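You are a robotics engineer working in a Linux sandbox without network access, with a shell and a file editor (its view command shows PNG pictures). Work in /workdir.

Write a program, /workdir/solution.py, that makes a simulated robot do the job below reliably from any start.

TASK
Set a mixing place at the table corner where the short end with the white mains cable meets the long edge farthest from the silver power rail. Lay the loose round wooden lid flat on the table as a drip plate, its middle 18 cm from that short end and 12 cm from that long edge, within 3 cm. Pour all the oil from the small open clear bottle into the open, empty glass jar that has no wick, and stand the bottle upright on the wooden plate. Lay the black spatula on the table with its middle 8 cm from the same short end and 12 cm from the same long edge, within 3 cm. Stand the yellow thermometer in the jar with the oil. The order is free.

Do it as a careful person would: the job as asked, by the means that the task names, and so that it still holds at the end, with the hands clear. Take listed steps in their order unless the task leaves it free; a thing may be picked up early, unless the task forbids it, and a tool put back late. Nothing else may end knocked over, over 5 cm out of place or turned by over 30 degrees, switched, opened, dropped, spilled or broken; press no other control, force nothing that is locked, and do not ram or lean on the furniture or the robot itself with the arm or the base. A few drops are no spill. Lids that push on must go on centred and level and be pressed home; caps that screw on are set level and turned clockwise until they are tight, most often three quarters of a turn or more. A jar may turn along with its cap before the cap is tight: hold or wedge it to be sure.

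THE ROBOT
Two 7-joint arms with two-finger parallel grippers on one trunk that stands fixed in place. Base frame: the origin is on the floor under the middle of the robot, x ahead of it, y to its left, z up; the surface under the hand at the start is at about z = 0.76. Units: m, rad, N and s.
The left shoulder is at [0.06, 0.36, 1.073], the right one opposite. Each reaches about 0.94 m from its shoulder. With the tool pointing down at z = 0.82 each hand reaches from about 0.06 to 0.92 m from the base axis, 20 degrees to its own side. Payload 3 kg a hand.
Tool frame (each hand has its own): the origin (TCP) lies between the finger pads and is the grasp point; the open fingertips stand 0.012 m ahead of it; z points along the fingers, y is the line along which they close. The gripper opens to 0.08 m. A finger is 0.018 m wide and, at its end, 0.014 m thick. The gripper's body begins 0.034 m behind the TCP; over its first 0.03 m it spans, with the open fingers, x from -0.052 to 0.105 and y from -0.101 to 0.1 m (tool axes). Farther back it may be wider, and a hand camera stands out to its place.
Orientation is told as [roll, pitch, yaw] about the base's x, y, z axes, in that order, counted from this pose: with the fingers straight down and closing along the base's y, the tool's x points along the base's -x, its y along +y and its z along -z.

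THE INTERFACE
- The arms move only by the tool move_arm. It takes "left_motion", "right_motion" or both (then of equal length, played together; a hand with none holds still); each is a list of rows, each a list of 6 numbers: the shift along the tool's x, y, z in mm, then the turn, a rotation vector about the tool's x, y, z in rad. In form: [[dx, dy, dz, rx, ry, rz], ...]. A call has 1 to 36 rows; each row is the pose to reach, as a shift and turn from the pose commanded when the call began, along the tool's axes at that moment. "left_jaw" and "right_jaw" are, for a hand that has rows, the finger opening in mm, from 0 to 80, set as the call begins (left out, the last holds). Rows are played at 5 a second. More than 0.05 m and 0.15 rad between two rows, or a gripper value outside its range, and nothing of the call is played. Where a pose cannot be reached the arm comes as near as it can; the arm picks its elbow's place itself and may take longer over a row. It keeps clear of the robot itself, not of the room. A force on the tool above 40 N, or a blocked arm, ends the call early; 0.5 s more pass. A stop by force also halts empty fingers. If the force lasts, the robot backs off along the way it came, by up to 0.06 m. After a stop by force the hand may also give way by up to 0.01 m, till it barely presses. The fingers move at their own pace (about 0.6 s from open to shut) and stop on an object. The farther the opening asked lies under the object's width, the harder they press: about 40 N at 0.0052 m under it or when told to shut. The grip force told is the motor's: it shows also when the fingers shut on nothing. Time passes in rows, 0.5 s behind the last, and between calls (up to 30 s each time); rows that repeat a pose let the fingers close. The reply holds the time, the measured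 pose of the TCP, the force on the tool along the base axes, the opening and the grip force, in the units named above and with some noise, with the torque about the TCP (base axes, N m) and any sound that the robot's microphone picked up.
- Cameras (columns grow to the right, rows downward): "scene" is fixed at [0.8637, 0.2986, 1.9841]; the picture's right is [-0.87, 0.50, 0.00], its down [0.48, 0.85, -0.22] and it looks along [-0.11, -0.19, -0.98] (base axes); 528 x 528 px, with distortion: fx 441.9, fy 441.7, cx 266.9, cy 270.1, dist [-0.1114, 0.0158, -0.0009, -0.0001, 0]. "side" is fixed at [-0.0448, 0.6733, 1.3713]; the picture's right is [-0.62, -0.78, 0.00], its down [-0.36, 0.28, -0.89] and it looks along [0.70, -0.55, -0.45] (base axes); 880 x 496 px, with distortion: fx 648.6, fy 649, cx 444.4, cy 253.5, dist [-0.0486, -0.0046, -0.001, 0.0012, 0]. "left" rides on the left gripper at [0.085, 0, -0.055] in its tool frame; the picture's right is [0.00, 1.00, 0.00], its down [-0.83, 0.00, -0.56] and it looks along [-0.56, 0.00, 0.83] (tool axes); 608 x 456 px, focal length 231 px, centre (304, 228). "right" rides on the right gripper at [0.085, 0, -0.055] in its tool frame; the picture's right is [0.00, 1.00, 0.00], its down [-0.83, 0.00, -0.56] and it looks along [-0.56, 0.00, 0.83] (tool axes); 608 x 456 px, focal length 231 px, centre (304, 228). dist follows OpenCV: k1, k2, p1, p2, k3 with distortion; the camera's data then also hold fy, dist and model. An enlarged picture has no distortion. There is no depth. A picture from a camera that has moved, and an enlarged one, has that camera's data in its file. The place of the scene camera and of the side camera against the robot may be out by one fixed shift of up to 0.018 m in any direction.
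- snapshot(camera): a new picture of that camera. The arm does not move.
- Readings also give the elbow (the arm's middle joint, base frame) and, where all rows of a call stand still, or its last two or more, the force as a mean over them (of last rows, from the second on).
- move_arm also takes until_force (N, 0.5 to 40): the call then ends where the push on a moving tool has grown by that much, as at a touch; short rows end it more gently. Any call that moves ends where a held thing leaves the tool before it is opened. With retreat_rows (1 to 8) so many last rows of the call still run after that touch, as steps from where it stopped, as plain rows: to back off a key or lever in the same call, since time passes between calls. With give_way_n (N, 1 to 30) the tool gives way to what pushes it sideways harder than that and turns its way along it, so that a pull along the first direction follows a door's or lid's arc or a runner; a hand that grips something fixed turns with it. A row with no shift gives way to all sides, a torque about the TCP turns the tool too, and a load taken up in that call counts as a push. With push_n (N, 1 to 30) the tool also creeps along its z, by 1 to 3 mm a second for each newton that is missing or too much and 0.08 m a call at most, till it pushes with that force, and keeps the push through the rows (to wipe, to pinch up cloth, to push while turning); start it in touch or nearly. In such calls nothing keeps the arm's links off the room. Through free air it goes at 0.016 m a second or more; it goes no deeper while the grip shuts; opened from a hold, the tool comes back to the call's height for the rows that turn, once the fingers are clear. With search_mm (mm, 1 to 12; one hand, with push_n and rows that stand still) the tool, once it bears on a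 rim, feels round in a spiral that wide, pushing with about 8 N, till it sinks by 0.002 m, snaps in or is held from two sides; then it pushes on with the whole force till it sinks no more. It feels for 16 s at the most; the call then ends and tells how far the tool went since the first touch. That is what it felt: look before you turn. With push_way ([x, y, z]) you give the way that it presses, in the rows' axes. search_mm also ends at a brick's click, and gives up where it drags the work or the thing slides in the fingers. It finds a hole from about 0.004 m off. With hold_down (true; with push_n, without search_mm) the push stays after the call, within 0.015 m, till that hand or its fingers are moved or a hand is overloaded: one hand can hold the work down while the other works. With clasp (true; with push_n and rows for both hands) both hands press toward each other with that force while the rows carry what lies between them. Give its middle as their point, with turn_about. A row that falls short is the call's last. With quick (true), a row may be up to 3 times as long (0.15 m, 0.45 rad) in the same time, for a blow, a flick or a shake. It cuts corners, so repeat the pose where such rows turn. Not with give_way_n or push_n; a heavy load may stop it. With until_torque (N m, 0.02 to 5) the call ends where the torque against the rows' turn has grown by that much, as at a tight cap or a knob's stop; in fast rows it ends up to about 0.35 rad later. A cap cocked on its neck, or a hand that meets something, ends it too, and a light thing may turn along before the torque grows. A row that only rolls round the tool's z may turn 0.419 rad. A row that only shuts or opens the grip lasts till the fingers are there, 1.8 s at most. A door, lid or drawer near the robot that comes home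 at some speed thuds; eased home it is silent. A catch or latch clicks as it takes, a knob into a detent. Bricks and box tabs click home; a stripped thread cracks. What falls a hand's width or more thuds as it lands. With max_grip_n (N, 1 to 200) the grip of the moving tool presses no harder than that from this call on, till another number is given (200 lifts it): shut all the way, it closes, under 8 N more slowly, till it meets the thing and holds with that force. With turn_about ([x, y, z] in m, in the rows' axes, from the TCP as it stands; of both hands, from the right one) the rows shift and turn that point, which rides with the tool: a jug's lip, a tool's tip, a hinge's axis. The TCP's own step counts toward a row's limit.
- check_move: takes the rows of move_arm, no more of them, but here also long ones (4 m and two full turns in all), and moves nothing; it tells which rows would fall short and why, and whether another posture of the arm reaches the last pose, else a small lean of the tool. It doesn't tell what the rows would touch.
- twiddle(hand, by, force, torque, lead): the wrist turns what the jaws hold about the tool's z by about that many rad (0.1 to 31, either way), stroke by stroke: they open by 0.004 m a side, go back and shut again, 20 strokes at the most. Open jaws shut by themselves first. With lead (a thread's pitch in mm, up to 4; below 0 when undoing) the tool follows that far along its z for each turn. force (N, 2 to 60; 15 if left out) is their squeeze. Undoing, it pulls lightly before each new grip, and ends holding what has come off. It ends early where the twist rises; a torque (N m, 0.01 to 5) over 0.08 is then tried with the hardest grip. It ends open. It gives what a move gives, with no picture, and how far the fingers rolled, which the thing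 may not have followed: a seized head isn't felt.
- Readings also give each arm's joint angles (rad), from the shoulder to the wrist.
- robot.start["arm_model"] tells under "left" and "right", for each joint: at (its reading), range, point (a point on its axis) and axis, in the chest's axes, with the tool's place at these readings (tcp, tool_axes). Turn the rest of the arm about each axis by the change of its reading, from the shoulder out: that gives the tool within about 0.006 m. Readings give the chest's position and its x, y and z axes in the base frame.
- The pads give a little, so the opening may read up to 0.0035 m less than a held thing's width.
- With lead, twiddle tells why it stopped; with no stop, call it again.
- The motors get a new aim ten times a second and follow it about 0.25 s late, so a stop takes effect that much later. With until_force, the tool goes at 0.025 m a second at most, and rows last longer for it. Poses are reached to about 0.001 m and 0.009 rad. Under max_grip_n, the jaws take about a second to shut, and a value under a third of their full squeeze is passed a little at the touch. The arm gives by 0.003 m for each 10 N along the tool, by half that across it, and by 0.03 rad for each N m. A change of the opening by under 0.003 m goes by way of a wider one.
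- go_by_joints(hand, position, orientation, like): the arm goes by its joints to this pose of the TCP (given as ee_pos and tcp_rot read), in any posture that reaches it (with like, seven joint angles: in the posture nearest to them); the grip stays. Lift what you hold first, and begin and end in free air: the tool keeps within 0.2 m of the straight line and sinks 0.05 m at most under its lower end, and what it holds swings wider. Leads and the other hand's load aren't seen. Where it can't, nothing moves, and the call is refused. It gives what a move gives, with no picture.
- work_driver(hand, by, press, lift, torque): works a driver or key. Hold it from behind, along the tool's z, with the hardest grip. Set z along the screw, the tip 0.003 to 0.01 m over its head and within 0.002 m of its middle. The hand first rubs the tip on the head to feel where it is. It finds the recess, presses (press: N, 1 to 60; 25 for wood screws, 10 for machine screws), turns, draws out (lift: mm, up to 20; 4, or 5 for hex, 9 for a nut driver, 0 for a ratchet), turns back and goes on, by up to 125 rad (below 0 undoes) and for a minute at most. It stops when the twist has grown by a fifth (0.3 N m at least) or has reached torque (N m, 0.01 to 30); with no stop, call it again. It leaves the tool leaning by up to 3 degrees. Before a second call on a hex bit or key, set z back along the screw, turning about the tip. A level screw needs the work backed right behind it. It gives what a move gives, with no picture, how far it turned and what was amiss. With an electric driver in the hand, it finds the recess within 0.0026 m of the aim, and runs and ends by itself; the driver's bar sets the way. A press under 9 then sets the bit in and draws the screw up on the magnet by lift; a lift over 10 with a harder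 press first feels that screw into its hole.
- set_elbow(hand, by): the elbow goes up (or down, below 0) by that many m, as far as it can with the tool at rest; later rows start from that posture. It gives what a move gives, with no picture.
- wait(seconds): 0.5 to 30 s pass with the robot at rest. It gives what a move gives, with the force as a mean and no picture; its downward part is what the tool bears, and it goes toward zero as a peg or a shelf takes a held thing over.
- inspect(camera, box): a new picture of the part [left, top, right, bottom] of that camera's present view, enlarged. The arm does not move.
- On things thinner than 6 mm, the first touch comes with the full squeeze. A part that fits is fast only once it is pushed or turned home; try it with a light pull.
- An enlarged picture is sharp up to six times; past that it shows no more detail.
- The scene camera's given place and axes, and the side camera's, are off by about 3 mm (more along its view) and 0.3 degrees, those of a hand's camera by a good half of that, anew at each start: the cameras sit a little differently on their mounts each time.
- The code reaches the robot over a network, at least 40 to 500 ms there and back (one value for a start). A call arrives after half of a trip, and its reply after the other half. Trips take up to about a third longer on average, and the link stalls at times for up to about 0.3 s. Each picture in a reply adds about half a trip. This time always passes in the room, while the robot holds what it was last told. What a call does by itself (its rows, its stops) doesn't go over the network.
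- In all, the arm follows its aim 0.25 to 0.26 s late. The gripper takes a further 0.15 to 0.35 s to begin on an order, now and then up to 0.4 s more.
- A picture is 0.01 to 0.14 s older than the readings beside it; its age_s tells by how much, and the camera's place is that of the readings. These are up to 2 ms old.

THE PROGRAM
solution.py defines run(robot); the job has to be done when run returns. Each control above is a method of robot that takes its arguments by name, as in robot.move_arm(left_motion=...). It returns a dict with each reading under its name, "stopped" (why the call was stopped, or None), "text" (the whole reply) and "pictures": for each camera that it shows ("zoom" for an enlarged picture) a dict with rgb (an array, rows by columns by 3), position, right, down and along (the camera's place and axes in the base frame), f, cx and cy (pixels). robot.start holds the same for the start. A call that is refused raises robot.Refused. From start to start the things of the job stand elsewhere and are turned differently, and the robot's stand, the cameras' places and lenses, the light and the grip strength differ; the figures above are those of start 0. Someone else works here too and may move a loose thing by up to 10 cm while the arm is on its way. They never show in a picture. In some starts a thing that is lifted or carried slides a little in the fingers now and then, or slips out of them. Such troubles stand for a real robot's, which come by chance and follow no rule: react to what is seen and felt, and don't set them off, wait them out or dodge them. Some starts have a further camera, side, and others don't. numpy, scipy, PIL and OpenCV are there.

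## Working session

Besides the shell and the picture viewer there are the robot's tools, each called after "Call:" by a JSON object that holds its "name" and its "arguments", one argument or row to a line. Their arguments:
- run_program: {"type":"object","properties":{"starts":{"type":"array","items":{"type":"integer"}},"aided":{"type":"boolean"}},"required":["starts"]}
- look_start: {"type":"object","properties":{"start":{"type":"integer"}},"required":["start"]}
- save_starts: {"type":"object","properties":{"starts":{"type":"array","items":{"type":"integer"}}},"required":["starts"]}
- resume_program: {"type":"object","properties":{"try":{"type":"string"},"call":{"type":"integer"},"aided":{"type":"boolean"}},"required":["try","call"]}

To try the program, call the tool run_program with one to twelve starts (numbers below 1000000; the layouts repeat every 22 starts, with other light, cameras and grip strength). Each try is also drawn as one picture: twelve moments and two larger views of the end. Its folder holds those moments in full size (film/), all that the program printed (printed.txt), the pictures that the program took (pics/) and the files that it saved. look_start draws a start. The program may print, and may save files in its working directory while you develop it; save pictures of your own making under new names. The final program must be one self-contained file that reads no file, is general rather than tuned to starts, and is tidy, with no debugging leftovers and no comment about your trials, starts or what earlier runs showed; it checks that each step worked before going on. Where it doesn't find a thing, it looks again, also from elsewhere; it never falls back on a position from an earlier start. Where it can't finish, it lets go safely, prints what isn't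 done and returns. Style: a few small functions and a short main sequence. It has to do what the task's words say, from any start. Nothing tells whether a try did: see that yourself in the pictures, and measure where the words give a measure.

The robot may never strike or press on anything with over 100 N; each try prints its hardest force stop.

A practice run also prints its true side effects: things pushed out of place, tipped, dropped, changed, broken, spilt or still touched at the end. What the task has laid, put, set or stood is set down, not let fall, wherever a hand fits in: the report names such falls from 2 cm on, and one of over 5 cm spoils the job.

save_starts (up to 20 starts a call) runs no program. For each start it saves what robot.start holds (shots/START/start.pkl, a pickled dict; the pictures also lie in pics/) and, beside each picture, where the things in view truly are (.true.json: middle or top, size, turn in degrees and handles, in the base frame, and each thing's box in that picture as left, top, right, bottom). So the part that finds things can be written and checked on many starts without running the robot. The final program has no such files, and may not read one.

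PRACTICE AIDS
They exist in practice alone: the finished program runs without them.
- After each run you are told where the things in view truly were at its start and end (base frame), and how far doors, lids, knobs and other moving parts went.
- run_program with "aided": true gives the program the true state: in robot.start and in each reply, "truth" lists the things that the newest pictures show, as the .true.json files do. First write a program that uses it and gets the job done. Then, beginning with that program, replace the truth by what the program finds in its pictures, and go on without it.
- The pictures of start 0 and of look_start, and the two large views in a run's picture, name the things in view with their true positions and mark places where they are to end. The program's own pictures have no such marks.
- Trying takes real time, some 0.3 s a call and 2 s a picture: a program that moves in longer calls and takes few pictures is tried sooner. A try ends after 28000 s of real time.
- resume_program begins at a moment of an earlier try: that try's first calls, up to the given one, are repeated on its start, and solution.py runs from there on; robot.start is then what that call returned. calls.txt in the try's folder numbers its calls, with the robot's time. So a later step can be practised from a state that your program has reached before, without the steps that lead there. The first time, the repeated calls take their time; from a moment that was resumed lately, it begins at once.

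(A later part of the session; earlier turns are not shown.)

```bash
            return picture.edge_fit(from_tool(pose, in_tool).reshape(*holds.shape[:-1], -1, 2, 3), slack)
        return sum(weight * fit(outline) for weight, outline in HELD_OUTLINES[name])

    tilts = deg(np.arange(-30, 31, 5)) if KINDS[name].long else [0]
    shifts = np.arange(-0.021, 0.022, 0.003)
    guesses = hold + np.array(list(itertools.product(shifts, [0], shifts, [0], tilts)))
    steps = [0.003, 0.002, 0.003, deg(2) * KINDS[name].long, deg(5) * KINDS[name].long]
    holds, fits = climb(score, guesses, steps, 0.003)
    return holds[0], fits[0]


'''
s=s.replace("def climb(score, guesses, steps, slack, finest):","def climb(score, guesses, steps, slack):").replace("while slack > finest:","while slack > 0.0004:")
s=s.replace('''    colour_test: Callable
''','''    colour_test: Callable
    least_fit: float
''')
s=s.replace("is_wood),","is_wood, 0.6),").replace("79, 10)[:, 0]]), is_clear),","79, 10)[:, 0]]), is_clear, 0.62),").replace("91, 8)[:, 0]]), is_clear),","91, 8)[:, 0]]), is_clear, 0.6),")
s=s.replace("is_black, True","is_black, 0.68, True").replace("is_yellow, True","is_yellow, 0.5, True").replace("is_pale),","is_pale, 0.65),")
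s=s.replace('''is_pale, 0.65),
}
''','''is_pale, 0.65),
}
HELD_OUTLINES = {"bottle": ((1, ring(20.2, 88, 36)), (0.4, ring(16.4, 88, 36)), (-0.7, ring(23, 88, 36))),
                 "thermometer": ((1, KINDS["thermometer"].outline),)}
''')
s=s.replace('''    long: bool = False
''','''    long: bool = False

    @property
    def extent(self):
        return np.hypot(self.outline[..., 0], self.outline[..., 1]).max()
''')
open('src/c2_things.py','w').write(s)

s=open('src/c1_pic.py').read()
s=s.replace('''        return -((edges[..., 0] * direction.real + edges[..., 1] * direction.imag) / (np.abs(direction) + 1e-9)).mean(-1)
''','''        fits = -(edges[..., 0] * direction.real + edges[..., 1] * direction.imag) / (np.abs(direction) + 1e-9)
        return fits.mean(-1) / np.maximum((edges[..., 0] != 0).mean(-1), 0.7)
''')
s=s.replace('''def camera_shift(scene''','''def hand_camera_shift(picture, pose, gap):
    """The correction of a hand camera's place, along its right, that makes the fingers mirror images."""
    finger = np.array(list(itertools.product([0.009], gap / 2 + np.arange(-0.002, 0.02, 0.0004),
                                             np.arange(-0.022, 0.014, 0.0004))))

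    def edges(points):
        return sample(picture.edge_map(0.7), picture.pixels(from_tool(pose, points)))

    return max(np.arange(-0.005, 0.005, 0.0001), key=lambda shift: np.sum(
        edges(finger - [0, shift, 0]) * edges(finger * [1, -1, 1] - [0, shift, 0]) * [1, -1]))


def scene_camera_shift(scene''')
s=s.replace("    return np.array(max(found)[1:]), max(found)[0]\n","    best, *shift = max(found)\n    return np.array(shift) if best > 0.3 else np.zeros(3)\n")
if not s.endswith('\n\n\n'): s=s.rstrip('\n')+'\n\n\n'
open('src/c1_pic.py','w').write(s)
E
cat > src/d_bench.py <<'E'
# ---------------------------------------------------------------- the bench

THINGS = ("lid", "jar", "bottle", "spatula", "thermometer")
GOALS = {"lid": (0.18, 0.12), "spatula": (0.08, 0.12)}
WORK_AREA = (0.32, 0.22)
LOOKOUTS = ((0.25, 0.15), (0.45, 0.3), (0.2, 0.4), (0.55, 0.12))
PLATE_HEIGHT = 0.017


class Bench:
    """The table, what is known of the things on it, and the means to look at them."""

    def __init__(self, robot):
        self.robot, readings = robot, dict(robot.start)
        self.arms = [Arm(robot, name, readings) for name in HANDS]
        self.cameras = {name: Picture(robot.start["pictures"][name]) for name in ("scene", *HANDS)}
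        self.shifts = {arm.name: hand_camera_shift(self.cameras[arm.name], arm.pose, arm.read("finger_gap"))
                       for arm in self.arms}
        self.shifts["scene"] = scene_camera_shift(self.cameras["scene"], [self.cameras[name] for name in HANDS])
        self.corner = self.along = self.across = None
        self.places, self.fixtures = {}, []
        self.held, self.poured, self.standing = None, False, False

    def at(self, from_short_end, from_long_edge):
        """A place on the table, turned along the short end."""
        return np.array([*(self.corner + from_short_end * self.along + from_long_edge * self.across),
                         np.arctan2(self.across[1], self.across[0])])

    def on_table(self, point):
        return min((point[:3] - self.corner) @ self.along, (point[:3] - self.corner) @ self.across) > 0.02

    def obstacles(self, *but):
        """Upright cylinders (x, y, radius, top) round all that stands on the table."""
        things = self.fixtures + [thing for thing in self.places.items() if thing[0] not in (*but, "spatula")]
        return [(*place[:2], KINDS[name].radius, place[2] + KINDS[name].height) for name, place in things]

    def zoom(self, camera, middle, radius, height=0.1):
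        """A new picture, enlarged to an upright cylinder."""
        points = placed(np.vstack([ring(1000 * radius, 1000 * z, 16)[:, 0] for z in (0, height)]), [*middle[:3], 0])
        if camera in HANDS:
            arm = self.arms[HANDS.index(camera)]
            points = from_tool(arm.first_pose, to_tool(arm.pose, points))
        at, size = self.cameras[camera].pixels(points), self.cameras[camera].size
        low = np.clip([at.real.min(), at.imag.min()], 0, size * 5 // 6)
        high = np.clip([at.real.max(), at.imag.max()], low + size // 6, size)
        data = self.robot.inspect(camera=camera, box=[int(edge) for edge in (*low, *high)])["pictures"]["zoom"]
        return Picture(data, self.shifts[camera] * (np.array(data["right"]) if camera in HANDS else 1))

    def search(self, name, camera, middle, reach, picture=None):
        """Look for a thing round `middle`, closer where in doubt; notes its place if it is found."""
        kind = KINDS[name]
        picture = picture or self.zoom(camera, middle, reach + kind.extent, kind.height)
        found = find(picture, name, middle, reach)
        if self.held:
            found = [(place, fit) for place, fit in found if apart(place, self.held[0].pose) > 0.045]
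        if found and found[0][1] < max([kind.least_fit] + [fit + 0.15 for _, fit in found[1:]]):
            found = [closer for place, _ in found[:3] for closer in
                     find(self.zoom(camera, place, kind.extent + 0.03, kind.height), name, place, 0.014)[:1]]
        place, fit = max(found, key=lambda candidate: candidate[1], default=(None, 0))
        if fit >= kind.least_fit:
            self.places[name] = place
        return fit >= kind.least_fit

    def recheck(self, name, cameras):
        """Look for a thing round its last place with one camera after another; how far it has moved."""
        before = self.places[name]
        for camera in cameras:
            if self.search(name, camera, before, 0.125):
                return apart(self.places[name], before) + 0.05 * abs(wrapped(self.places[name][3] - before[3]))
        return None

    def park(self, arm):
        """Bring a hand out of the way, to where its camera overlooks the work."""
        home = np.array([0.42, 0.5 * arm.side, TABLE + 0.36, -arm.side * deg(70), deg(-20)])
        if np.abs(arm.aim - home).max() > 0.01:
            arm.go([raised(arm.aim, SAFE), home], jaw=0.08)

    def viewpoints(self):
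        """One camera after another, the hands' also from over the table."""
        yield from ("scene", *HANDS)
        for lookout in LOOKOUTS:
            point = self.at(*lookout)
            arm = self.arms[int(point[1] < 0)]
            pose = np.array([*point[:2], TABLE + 0.33, -arm.side * deg(30), deg(25)])
            self.park(self.arms[int(point[1] >= 0)])
            if arm.reaches([pose]):
                arm.go([pose])
                yield arm.name

    def find_table(self):
        for camera in ("scene", *HANDS):
            data = self.robot.snapshot(camera=camera)["pictures"][camera]
            frame = find_corner(Picture(data, self.shifts["scene"] * (camera == "scene")))
            if frame:
                self.corner, self.along, self.across = frame
                return
        raise Trouble("the table's corner was not found")

    def find_fixtures(self, picture):
        """Note the melters and closed jars, which the hands have to keep clear of."""
        loose = picture.pixels(np.array([place[:3] + [0, 0, KINDS[name].height] for name, place in self.places.items()]))
        for name in ("melter", "closed jar"):
            for place, fit in find(picture, name, self.at(*WORK_AREA), 0.5):
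                nearest = np.abs(loose - picture.pixels(place[:3] + [0, 0, KINDS[name].height])).min()
                if fit > KINDS[name].least_fit and nearest > 12 and all(apart(place, p) > 0.05 for _, p in self.fixtures):
                    self.fixtures.append((name, place))

    def thermometer_in_jar(self):
        """Whether two cameras agree on a yellow head in the air beside the jar's mouth."""
        jar = self.places["jar"]
        spots = placed(box_grid((-0.1, -0.1, 0.1), (0.1, 0.1, 0.16), 0.006), jar)[:, None]
        return sum(is_yellow(self.zoom(camera, jar, 0.11, 0.17).colours(spots)) for camera in ("scene", *HANDS)).max() > 1.8

    def survey(self):
        """With both hands out of the way, find the table and all the things anew."""
        for arm in self.arms:
            self.park(arm)
        if self.corner is None:
            self.find_table()
        middle, self.places = self.at(*WORK_AREA), {}
        overview = self.zoom("scene", middle, 0.45)
        for name in THINGS:
            if name == "thermometer" and self.poured and "jar" in self.places:
                self.standing = self.thermometer_in_jar()
                if self.standing:
                    continue
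            for camera in self.viewpoints():
                if self.search(name, camera, middle, 0.45, overview if camera == "scene" else None):
                    break
            if name == "bottle" and self.bottle_offset() < 0.04:
                self.search(name, camera, self.places["lid"] + [0, 0, PLATE_HEIGHT, 0], 0.045)
            for arm in self.arms:
                self.park(arm)
        if self.places:
            self.find_fixtures(overview)

    def bottle_offset(self):
        """How far the bottle stands from the plate's middle."""
        return apart(self.places["bottle"], self.places["lid"]) if {"bottle", "lid"} <= set(self.places) else np.inf

    def undone(self):
        """The things that are not yet as the task wants them."""
        done = {name: name in self.places and apart(self.places[name], self.at(*goal)) < 0.018 for name, goal in GOALS.items()}
        done.update(bottle=self.poured and self.bottle_offset() < 0.014, thermometer=self.standing)
        return [name for name in done if not done[name]]


E
cat > src/e_job.py <<'E'
# ---------------------------------------------------------------- planning

LIFTS = ((0.03, 0), (0.03, 0.12), (0.03, -0.12), (0.06, 0), (0.11, 0), (0.14, 0), (0.2, 0))
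LANDING = 0.018
BOTTLE_LIP = np.array([-0.0205, 0, 0.091])
POUR = ((0, -0.07, 0.045), (30, -0.035, 0.04), (55, -0.012, 0.028), (70, -0.01, 0.018), (90, -0.008, 0.014),
        (110, -0.004, 0.014), (128, 0, 0.014))
STAND = ((25, 0, 0.135), (25, 0, 0.085), (25, 0.018, 0.03), (30, 0.027, 0.014), (39, 0.028, 0.011))


def pinch(x, y, z, yaw, pitch):
    """A hold at this height, or higher if the fingertips would touch the table."""
    return np.array([x, y, max(z, 0.004 + 0.012 * np.cos(pitch) + 0.009 * abs(np.sin(pitch))), yaw, pitch])


class Handling(NamedTuple):
    """How a thing is gripped: holds with their penalties, the openings, and the points that must stay clear."""
    holds: list
    opening: float
    width: tuple
    force: float
    bulk: np.ndarray


HANDLING = {
    "lid": Handling([(pinch(0, 0, 0.018, 0, deg(t)), abs(t) / 8) for t in (0, -15, 15)],
                    0.08, (0.066, 0.077), 25, ring(37, -5, 12)[:, 0]),
    "spatula": Handling([(pinch(x, y, 0, yaw, deg(t)), abs(t) / 15 + 25 * abs(x - 0.012)) for yaw in (0, np.pi)
                         for x, y in ((0.015, -0.0035), (-0.01, -0.0053), (-0.03, -0.0063)) for t in (0, -15, 15, -30, 30)],
                        0.036, (0.006, 0.018), 200, strokes(SPATULA_EDGE, -8, 20)[:, 0]),
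    "bottle": Handling([(tool_pose((0, 0, 0.074), 0, deg(t), (0, 0, 0.002)), abs(t - 62) / 10) for t in (52, 62, 72)],
                       0.07, (0.033, 0.044), 200,
                       np.vstack([ring(r, z, 12)[:, 0] for r, z in ((24.5, 0), (24.5, 23), (24.5, 46), (20.5, 91))])),
    "thermometer": Handling([(pinch(0, 0, 0.018, yaw, deg(t)), abs(t) / 30) for yaw in (0, np.pi) for t in (0, 8, 16, 24, -8, -16)],
                            0.066, (0.04, 0.049), 200, strokes([(0, 0), (165, 0)], -10, 8, False)[:, 0]),
}


def turned(arm, name, hold, place, either_way=False):
    """The place with each angle at which the arm may hold the thing there."""
    yaws = arm.yaws(place)
    if KINDS[name].long:
        lined_up = hold[3] + place[3] + np.pi * np.arange(-4, 5, 1 if either_way else 2)
        yaws = lined_up[np.abs(lined_up - yaws.mean()) < np.pi]
    return [np.array([*place[:3], yaw - hold[3]]) for yaw in yaws]


def carries(bench, hold, start, onward, penalty=0.0):
    """Routes that carry a thing to the poses `onward`, each with a penalty; low ones over the table come cheap."""
    aside = heading(np.arctan2(*(onward[0] - start)[1::-1]) + np.pi / 2)
    for lift, detour in LIFTS:
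        up, over = raised(start, TABLE + hold[2] + lift), raised(onward[0], TABLE + hold[2] + lift)
        between = (up + over) / 2 + [*(detour * aside), 0, 0]
        yield [start, up, between, over, *onward], penalty + 20 * lift + 3 * sum(not bench.on_table(p) for p in (between, over))


def to_rest(bench, arm, name, hold, start, goal=None):
    """Routes that set a thing down: at its goal, or at the given place."""
    if goal is None:
        goal = bench.places["lid"] + [0, 0, PLATE_HEIGHT, 0] if name == "bottle" else bench.at(*GOALS[name])
    for place in turned(arm, name, hold, goal, name == "spatula"):
        end = posed(hold, place)
        yield from carries(bench, hold, start, [end + UP * LANDING, end, backed(end, 0.06)])


def to_pour(bench, arm, name, hold, start):
    """Routes that tip the bottle over the jar (by tilt, lip beyond its middle, lip above its rim) and back."""
    mouth, lip = bench.places["jar"][:3] + [0, 0, KINDS["jar"].height], to_tool(hold, BOTTLE_LIP)
    for yaw, higher in itertools.product(arm.yaws(mouth), (0, 0.01)):
        poses = [tool_pose(mouth - beyond * heading(yaw) + [0, 0, above + higher], yaw, hold[4] - deg(tilt), lip)
                 for tilt, beyond, above in POUR]
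        yield from carries(bench, hold, start, poses + poses[-3::-2], 150 * higher)


def to_stand(bench, arm, name, hold, start):
    """Routes that lean the thermometer into the jar (by lean, tip beyond its middle, tip's height)."""
    jar, tip, way = bench.places["jar"][:3], to_tool(hold, PROBE_TIP), np.sign(np.cos(hold[3]))
    for yaw in arm.yaws(jar):
        poses = [tool_pose(jar + way * beyond * heading(yaw) + [0, 0, z], yaw, hold[4] + way * deg(90 - lean), tip)
                 for lean, beyond, z in STAND]
        yield from carries(bench, hold, start, poses + [backed(poses[-1], 0.06)])


def ranked(bench, arm, name, hold, options, joints):
    """The free ones among the routes for a held thing as (cost, route, last posture), best first."""
    routes, penalties = map(np.array, zip(*options))
    obstacles = bench.obstacles(name, "lid") if name == "bottle" else bench.obstacles(name)
    costs, ends = arm.judge(routes, joints, obstacles, HANDLING[name].opening, to_tool(hold, HANDLING[name].bulk))
    return [(costs[i] + penalties[i], routes[i], ends[i]) for i in np.argsort(costs + penalties) if np.isfinite(costs[i])]


def plan_carry(bench, leg, **goal):
    """The best route of this kind for the thing in the hand."""
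    arm, name, hold = bench.held
    for _, route, _ in ranked(bench, arm, name, hold, leg(bench, arm, name, hold, arm.aim, **goal), arm.read("joint angles"))[:12]:
        if arm.reaches(route[1:]):
            return route[1:]
    raise Trouble(f"no free way to carry the {name}")


def approach(arm, grasp):
    near = backed(grasp, 0.06)
    return np.array([arm.aim, raised(arm.aim, SAFE), raised(near, SAFE), near, grasp])


def plan_grasp(bench, name, legs):
    """The arm, hold and angle for a grasp from which all the legs that follow are free."""
    grasps, plans = [], []
    for arm in bench.arms:
        holds = [(hold, penalty, place) for hold, penalty in HANDLING[name].holds
                 for place in turned(arm, name, hold, bench.places[name])]
        routes = np.array([approach(arm, posed(hold, place)) for hold, _, place in holds])
        costs, ends = arm.judge(routes, arm.read("joint angles"), bench.obstacles(name), HANDLING[name].opening)
        grasps += [(cost + penalty, arm, hold, place[3], route, joints)
                   for cost, (hold, penalty, place), route, joints in zip(costs, holds, routes, ends) if np.isfinite(cost)]
    for cost, arm, hold, angle, route, joints in sorted(grasps, key=lambda grasp: grasp[0])[:50]:
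        pose = route[-1]
        for leg in legs:
            ways = ranked(bench, arm, name, hold, leg(bench, arm, name, hold, pose), joints)
            if not ways:
                break
            cost, pose, joints = cost + ways[0][0], ways[0][1][-1], ways[0][2]
        else:
            plans.append((cost, arm, hold, angle, route))
            if len(plans) == 10:
                break
    for _, arm, hold, angle, route in sorted(plans, key=lambda plan: plan[0]):
        if arm.reaches(route[1:]):
            return arm, hold, angle
    raise Trouble(f"no free way to grasp the {name}")


# ---------------------------------------------------------------- handling

def reach_for(bench, name, legs):
    """Bring a hand close to a thing, planning anew whenever its camera shows the thing elsewhere."""
    for _ in range(5):
        arm, hold, angle = plan_grasp(bench, name, legs)
        planned = bench.places[name]

        def grasp():
            place = bench.places[name]
            return posed(hold, [*place[:3], angle + wrapped(place[3] - planned[3])])

        def as_planned():
            return apart(bench.places[name], planned) < 0.012 and abs(grasp()[3] - hold[3] - angle) < deg(10)

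        bench.park(bench.arms[1 - bench.arms.index(arm)])
        arm.go(approach(arm, grasp())[1:3], jaw=HANDLING[name].opening)
        if bench.recheck(name, [arm.name]) is None:
            raise Trouble(f"the {name} is not where it was")
        if as_planned():
            arm.go([backed(grasp(), 0.06)], step=0.025)
            if bench.search(name, arm.name, bench.places[name], 0.035) and as_planned():
                return arm, hold, grasp()
            arm.go([raised(arm.aim, SAFE)])
            bench.recheck(name, [arm.name])
    raise Trouble(f"the {name} does not stay where it is seen")


def pick(bench, name, legs):
    """Grasp a thing and check that it is between the fingers."""
    handling = HANDLING[name]
    arm, hold, grasp = reach_for(bench, name, legs)
    arm.settle(backed(grasp, 0.035))
    if arm.move([grasp], step=0.003, until_force=3):
        raise Trouble(f"the fingers met something on the way to the {name}")
    if not handling.width[0] < arm.grip(0, handling.force) < handling.width[1]:
        raise Trouble(f"the fingers did not close on the {name}")
    bench.held = arm, name, hold + UP * (arm.pose[2] - grasp[2])
    return arm


def check_hold(bench):
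    """Make sure that the thing is still in the hand, and see how it sits there."""
    arm, name, hold = bench.held
    if not arm.holding:
        raise Trouble(f"the {name} has slipped out")
    if name in HELD_OUTLINES:
        seen, fit = find_hold(bench.zoom(arm.name, arm.pose - UP * 0.03, 0.07, 0.06), arm.pose, name, hold)
        if fit > 0.5:
            bench.held = arm, name, np.array([seen[0], hold[1], seen[2], hold[3], seen[4]])


def bring(bench, leg, target=None, **goal):
    """Carry the held thing to the start of a leg, looking after it and the target; returns the poses from there."""
    arm, name, _ = bench.held
    cameras = [arm.name, "scene", HANDS[1 - HANDS.index(arm.name)]]
    for other in {"jar", "bottle", target} & set(bench.places) - {name}:
        bench.recheck(other, ["scene"])
    for looks in range(5):
        route = plan_carry(bench, leg, **goal)
        there = looks and np.abs(route[:4] - arm.aim).max() < 0.025
        arm.go(route[:4], step=0.02, turn=0.09)
        if there:
            return route[3:]
        check_hold(bench)
        if not target:
            return route[3:]
        bench.recheck(target, cameras)
    raise Trouble(f"the {target} does not stay where it is seen")


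def set_down(bench, poses):
    """Lower the held thing until it bears on what is under it, and let go."""
    arm, name, _ = bench.held
    arm.settle(poses[0])
    arm.move([poses[1] - UP * {"bottle": 0.01, "lid": 0.003}.get(name, 0)], step=0.0015, until_force=3)
    bench.held = None
    arm.withdraw(HANDLING[name].opening)


def lay(bench, name):
    pick(bench, name, [to_rest])
    set_down(bench, bring(bench, to_rest))


def pour(bench):
    """Tip the held bottle over the jar until it has run dry, and right it again."""
    arm, poses = bench.held[0], bring(bench, to_pour, "jar")
    try:
        arm.go(poses[1:3], step=0.015, turn=0.08)
        arm.go(poses[3:5], step=0.01, turn=0.025)
        arm.go(poses[5:7], step=0.01, turn=0.04)
        bench.robot.wait(seconds=10)
        bench.poured = True
    finally:
        arm.move([pose for pose in poses[7:] if pose[4] > arm.aim[4]] or poses[:1], step=0.015, turn=0.08)
    check_hold(bench)


def empty_and_stand(bench, name):
    pick(bench, name, [to_rest] if bench.poured else [to_pour, to_rest])
    if not bench.poured:
        pour(bench)
    set_down(bench, bring(bench, to_rest, "lid"))


def lean_in_jar(bench, name):
    """Lower the thermometer's tip to the jar's floor, lean it on the rim and let go."""
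    arm = pick(bench, name, [to_stand])
    poses = bring(bench, to_stand, "jar")
    if arm.move(poses[1:3], step=0.004, until_force=2):
        arm.go(poses[:1], step=0.01)
        raise Trouble("the probe met something on its way into the jar")
    arm.move(poses[3:5], step=0.002, turn=0.015, until_force=1.5)
    bench.held = None
    arm.withdraw(HANDLING[name].opening)


def let_go(bench):
    """After a trouble: put back what is still held, open the hands and lift them clear."""
    if bench.held and bench.held[0].holding:
        arm, name, hold = bench.held
        try:
            set_down(bench, bring(bench, to_rest, goal=bench.places[name]))
        except Trouble:
            arm.move([arm.aim + UP * (TABLE + hold[2] - arm.aim[2])], step=0.003, until_force=3)
    bench.held = None
    for arm in bench.arms:
        if arm.aim[2] < SAFE - 0.01:
            arm.withdraw(0.08)


# ---------------------------------------------------------------- the job

STEPS = {"lid": lay, "spatula": lay, "bottle": empty_and_stand, "thermometer": lean_in_jar}
NEEDS = {"bottle": {"jar", "lid"}, "thermometer": {"jar"}}


def next_step(bench, failures):
    """The thing to deal with next: in the usual order, but those that gave no trouble first."""
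    undone = bench.undone()
    ready = [name for name in undone if {name, *NEEDS.get(name, ())} <= set(bench.places) and failures[name] < 4
             and not (name == "lid" and bench.bottle_offset() < 0.05)
             and not (name == "bottle" and "lid" in undone and bench.bottle_offset() >= 0.05)
             and not (name == "thermometer" and not bench.poured)]
    return min(ready, key=lambda name: failures[name] + 2 * (name == "thermometer"), default=None)


def run(robot):
    bench, failures = Bench(robot), dict.fromkeys(STEPS, 0)
    for _ in range(16):
        name = None
        try:
            let_go(bench)
            bench.survey()
            name = next_step(bench, failures)
            if name is None:
                break
            STEPS[name](bench, name)
        except (Trouble, robot.Refused) as trouble:
            print(f"Trouble: {trouble}")
            failures[name] = failures.get(name, 0) + 1
    undone = bench.undone() if bench.corner is not None else list(STEPS)
    print(f"Not done: {', '.join(undone)}" if undone else "The mixing place is set.")
E
python3 - <<'E'
s=open('/workdir/src/b_motion.py').read()
a=s.index('def box_points'); b=s.index('CAMERA_OUTLINE =')
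s=s[:a]+'''def box_grid(low, high, spacing):
    return np.array(list(itertools.product(*(np.linspace(a, b, int(np.ceil((b - a) / spacing)) + 1) for a, b in zip(low, high)))))


def box_points(low, high):
    """Points on the faces of a box."""
    grid = box_grid(low, high, 0.025)
    return grid[(np.isclose(grid, low) | np.isclose(grid, high)).any(1)]


'''+s[b:]
open('/workdir/src/b_motion.py','w').write(s)
E
cat > src/z_dev.py <<'E'


# ---------------------------------------------------------------- development only
import pickle as _pickle, time as _time, sys as _sys
_NAMES = {"lid": "wooden lid", "jar": "candle jar", "bottle": "oil bottle", "thermometer": "thermometer", "spatula": "spatula"}
_LOG = open('log.txt', 'w', buffering=1)
def _say(*a): print(*a, file=_LOG)
def _true_place(t, n):
    p = np.array([*t['centre'][:2], TABLE]); a = deg(t.get('yaw', 0))
    if n == 'thermometer': a -= np.pi / 2; p = p - 0.069 * heading(a)
    return np.array([*p, a if KINDS[n].long else 0])
class Spy:
    def __init__(s, robot):
        s.r = robot; s.start = robot.start; s.Refused = robot.Refused; s.n = 0; s.known = {}; s.note('start', {}, robot.start)
    def note(s, name, kw, r):
        ch = []
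        for t in r.get('truth', []):
            if t['name'] in _NAMES.values():
                o = s.known.get(t['name'])
                if o is None or np.abs(np.subtract(o['centre'], t['centre'])).max() > 0.0015 or abs(o.get('tilt', 0) - t.get('tilt', 0)) > 1:
                    ch.append(f"{t['name']} {t['centre']} y{t.get('yaw')} t{t.get('tilt')}")
                s.known[t['name']] = t
        line = f"{s.n} t={r.get('t')} {name} " + ' '.join(f'{k}={v}' for k, v in kw.items() if not k.endswith('_motion'))
        if name == 'move_arm':
            for h in [h for h in HANDS if h + '_motion' in kw]:
                line += f" {h}[{len(kw[h+'_motion'])}] p{r[h+'_ee_pos']} r{r[h+'_tcp_rot']} F{r[h+'_contact_force']} gap {r[h+'_finger_gap']} g{r[h+'_grip_force']} q{r[h+'_joint angles']}"
        if name == 'wait': line += f" F{r['left_contact_force']} {r['right_contact_force']} T{r['left_wrist_torque']} {r['right_wrist_torque']}"
        if name == 'check_move': line += ' ' + r['text']
        else:
            extra = [l for l in r.get('text', '').split('\n') if not l.startswith(('left', 'right', 'chest', 't:', 'stopped', 'stops so')) and 'of its own' not in l]
            if extra: line += ' TEXT ' + '|'.join(extra)
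        if r.get('stopped'): line += f" STOPPED {r['stopped']}"
        if ch: line += '\n      TRUTH ' + '; '.join(ch)
        _say(line)
    def __getattr__(s, name):
        def call(**kw):
            try: r = getattr(s.r, name)(**kw)
            except s.Refused as e: _say('REFUSED', name, e); raise
            s.n += 1; s.note(name, kw, r); return r
        return call
_spy = None
_find, _find_hold, _run, _plan_grasp, _plan_carry, _survey = find, find_hold, run, plan_grasp, plan_carry, Bench.survey
def _keep(kind, picture, **kw):
    _pickle.dump(dict(kind=kind, cam={k: v for k, v in picture.data.items() if k != 'rgb'}, position=picture.position, png=cv2.imencode('.png', picture.data['rgb'])[1], truth=dict(_spy.known), **kw), open(f'k_{_spy.n:03d}_{kind}_{kw["name"][:4]}.pkl', 'wb'))
def find(picture, name, middle, reach):
    t = _time.time(); r = _find(picture, name, middle, reach); line = f'   FIND {name} d={np.linalg.norm(picture.position - middle[:3]):.2f} reach={reach} fits ' + '/'.join(f'{f:.2f}' for _, f in r[:3])
    if r and _NAMES.get(name) in _spy.known:
        e = r[0][0] - _true_place(_spy.known[_NAMES[name]], name)
        line += f' err right {1000 * e[:3] @ picture.axes[:, 0] if abs(e[2]) < 1e-6 else 0:.1f} xy {1000 * e[0]:.1f},{1000 * e[1]:.1f}' + (f' a {np.degrees(wrapped(e[3])):.1f}' if KINDS[name].long else '')
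    elif r: line += f' at {np.round(r[0][0], 3)}'
    _say(line + f' {_time.time() - t:.1f}s'); _keep('find', picture, name=name, middle=middle, reach=reach); return r
def find_hold(picture, pose, name, hold):
    r = _find_hold(picture, pose, name, hold); d = r[0] - hold
    _say(f'   HOLD {name} fit {r[1]:.2f} change mm {np.round(d[:3] * 1000, 1)} deg {np.round(np.degrees(d[3:]), 1)} now {np.round(r[0], 4)}'); _keep('hold', picture, name=name, pose=pose, hold=hold); return r
def plan_grasp(bench, name, legs):
    t = _time.time(); r = _plan_grasp(bench, name, legs); _say(f'   GRASP {name} {r[0].name} {np.round(r[1], 3)} angle {r[2]:.2f} {_time.time() - t:.0f}s'); return r
def plan_carry(bench, leg, **goal):
    t = _time.time(); r = _plan_carry(bench, leg, **goal); _say(f'   CARRY {leg.__name__} z {r[0][2]:.3f} mid {np.round(r[1][:2], 3)} to {np.round(r[3], 3)} {_time.time() - t:.0f}s'); return r
def _survey2(self):
    _survey(self); _say('   SURVEY undone', self.undone(), 'corner', np.round(self.corner, 3), 'fixtures', [(n, np.round(p[:2], 3).tolist()) for n, p in self.fixtures], 'shifts', {k: np.round(v, 4).tolist() for k, v in self.shifts.items()})
Bench.survey = _survey2
_init = Trouble.__init__
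Trouble.__init__ = lambda self, *a: (_say('   TROUBLE', *a), _init(self, *a))[1]
def run(robot):
    global _spy
    _spy = Spy(robot); _run(_spy)
E
cat > build.sh <<'E'
#!/bin/bash
cd /workdir; cat src/a_head.py src/b_motion.py src/c1_pic.py src/c2_things.py src/d_bench.py src/e_job.py > scratch/core.py
if [ "$1" = dev ]; then cat scratch/core.py src/z_dev.py > solution.py; else cp scratch/core.py solution.py; fi
python3 -m py_compile solution.py; wc -l solution.py
E
chmod +x build.sh; ./build.sh dev
cat > tools/plan_all.py <<'E'
import sys; sys.path.insert(0,'/workdir/tools'); sys.path.insert(0,'/workdir/scratch')
from mock import *
import core as S, io, contextlib, time
from core import *
NAMES = {"lid": "wooden lid", "jar": "candle jar", "bottle": "oil bottle", "thermometer": "thermometer", "spatula": "spatula"}
def true_frame(T):
    t=T['class table']; a=deg(t['yaw'])+np.pi; u=heading(a); v=heading(a-np.pi/2)
    return np.array([*t['top'][:2],TABLE])-0.99*u-0.341*v,u,v
def true_place(T,n):
    t=T[NAMES[n]]; p=np.array([*t['centre'][:2],TABLE]); a=deg(t.get('yaw',0))
    if n=='thermometer': a-=np.pi/2; p=p-0.069*heading(a)
    if n=='bottle' and t['centre'][2]>0.815: p[2]+=0.017
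    return np.array([*p,a if KINDS[n].long else 0])
def search(self,name,camera,middle,reach,picture=None): self.places[name]=true_place(self.robot.T,name); return True
def table(self):
    self.corner,self.along,self.across=true_frame(self.robot.T)
    self.fixtures=[('melter',self.at(.427,.452)),('melter',self.at(.632,.366)),('closed jar',self.at(.521,.358))]
Bench.search=search; Bench.find_table=table; Bench.zoom=lambda *a,**k:None; Bench.find_fixtures=lambda *a:None
Bench.thermometer_in_jar=lambda s: s.robot.T['thermometer']['centre'][2]>0.8
S.find_hold=lambda p,pose,n,h:(h,1); S.scene_camera_shift=lambda *a:np.zeros(3); S.hand_camera_shift=lambda *a:0
out=[]
_r=S.ranked; _pc=S.plan_carry; _pg=S.plan_grasp; last=[0]
def ranked(*a):
    r=_r(*a); last[0]=r[0][0] if r else -1; return r
def pc(b,leg,**g):
    z=b.held[0].aim[2]; r=_pc(b,leg,**g); 
    if np.abs(r[3]-b.held[0].aim).max()>0.025: out.append(f'{leg.__name__[3:]}{last[0]:.1f}^{r[0][2]-TABLE-b.held[2][2]:.2f}')
    return r
def pg(b,n,l):
    r=_pg(b,n,l); out.append(f'| {n[:3]} {r[0].name[0]} y{np.degrees(r[1][3]+r[2]):.0f} p{np.degrees(r[1][4]):.0f}'); return r
S.ranked=ranked; S.plan_carry=pc; S.plan_grasp=pg
def one(i,T=None):
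    out.clear(); b=io.StringIO(); t=time.time(); m=Mock(S,i,T)
    with contextlib.redirect_stdout(b): S.run(m)
    print(i,f'{time.time()-t:.0f}s',' '.join(out),b.getvalue().replace('The mixing place is set.','').replace('\n','; '),f'IKmiss {m.worst:.3f}' if m.worst>0.002 else '',flush=True)
if __name__=='__main__':
    for i in map(int,sys.argv[1:]): one(i)
E
python3 - <<'E'
s=open('/workdir/tools/mock.py').read()
s=s.replace("s.held={}; s.t=0","s.held={}; s.t=0; s.worst=0")
s=s.replace("q,e=s.ik(h,q,p,R); s.t+=.2","q,e=s.ik(h,q,p,R); s.t+=.2; s.worst=max(s.worst,e)")
s=s.replace("'oil bottle':.048","'oil bottle':.038").replace("                s.st[h+'_finger_gap']=g","                s.st[h+'_finger_gap']=g; s.st[h+'_grip_force']=40 if h in s.held else 0")
s=s.replace("s.held[h]=(n,R0.T@(np.array(s.T[n]['centre'])-p0));","s.held[h]=(n,R0.T@(np.array(s.T[n]['centre'])-p0),s.T[n]['yaw']-np.degrees(s.st[h+'_tcp_rot'][2]));")
s=s.replace("(p+R@s.held[h][1]).tolist()","(p+R@s.held[h][1]).tolist(); s.T[s.held[h][0]]['yaw']=s.held[h][2]+np.degrees(s.st[h+'_tcp_rot'][2])")
open('/workdir/tools/mock.py','w').write(s)
E
cd scratch; export OMP_NUM_THREADS=1 OPENBLAS_NUM_THREADS=1; (python3 ../tools/plan_all.py 0 3 6 > a.txt 2>&1 & python3 ../tools/plan_all.py 19 20 8 > b.txt 2>&1; wait); cat a.txt b.txt
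```

```text
1100 solution.py
0 16s | lid r y64 p0 rest0.9^0.03 | spa l y-45 p0 rest2.5^0.06 | bot l y-192 p62 pour2.9^0.03 rest0.7^0.03 | the l y-45 p8 stand1.2^0.03 ;  
3 25s | lid r y76 p0 rest0.9^0.03 | bot l y-76 p62 pour1.4^0.03 pour1.1^0.03 rest0.8^0.03 | the l y-45 p8 stand1.2^0.03 Trouble: no free way to grasp the spatula; Trouble: no free way to grasp the spatula; Trouble: no free way to grasp the spatula; Trouble: no free way to grasp the spatula; Not done: spatula;  
6 20s | lid r y72 p0 rest0.9^0.03 | bot l y-92 p52 pour1.3^0.03 rest0.8^0.03 | the l y-45 p8 stand1.1^0.03 Trouble: no free way to grasp the spatula; Trouble: no free way to grasp the spatula; Trouble: no free way to grasp the spatula; Trouble: no free way to grasp the spatula; Not done: spatula;  
19 16s | lid r y63 p-15 rest0.9^0.03 | spa r y0 p0 rest3.1^0.11 | bot l y-156 p62 pour2.5^0.03 rest0.8^0.03 | the l y0 p8 stand1.4^0.03 ;  
20 16s | lid r y66 p0 rest4.3^0.03 | spa l y-45 p0 rest3.3^0.14 | bot l y-91 p62 pour1.1^0.03 rest0.7^0.03 | the l y-45 p8 stand1.1^0.03 ;  
8 15s | lid r y64 p0 rest0.9^0.03 | spa l y-45 p-15 rest3.2^0.11 | bot l y-192 p52 pour2.7^0.03 rest0.8^0.03 | the l y-45 p8 stand1.1^0.03 ;  
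```

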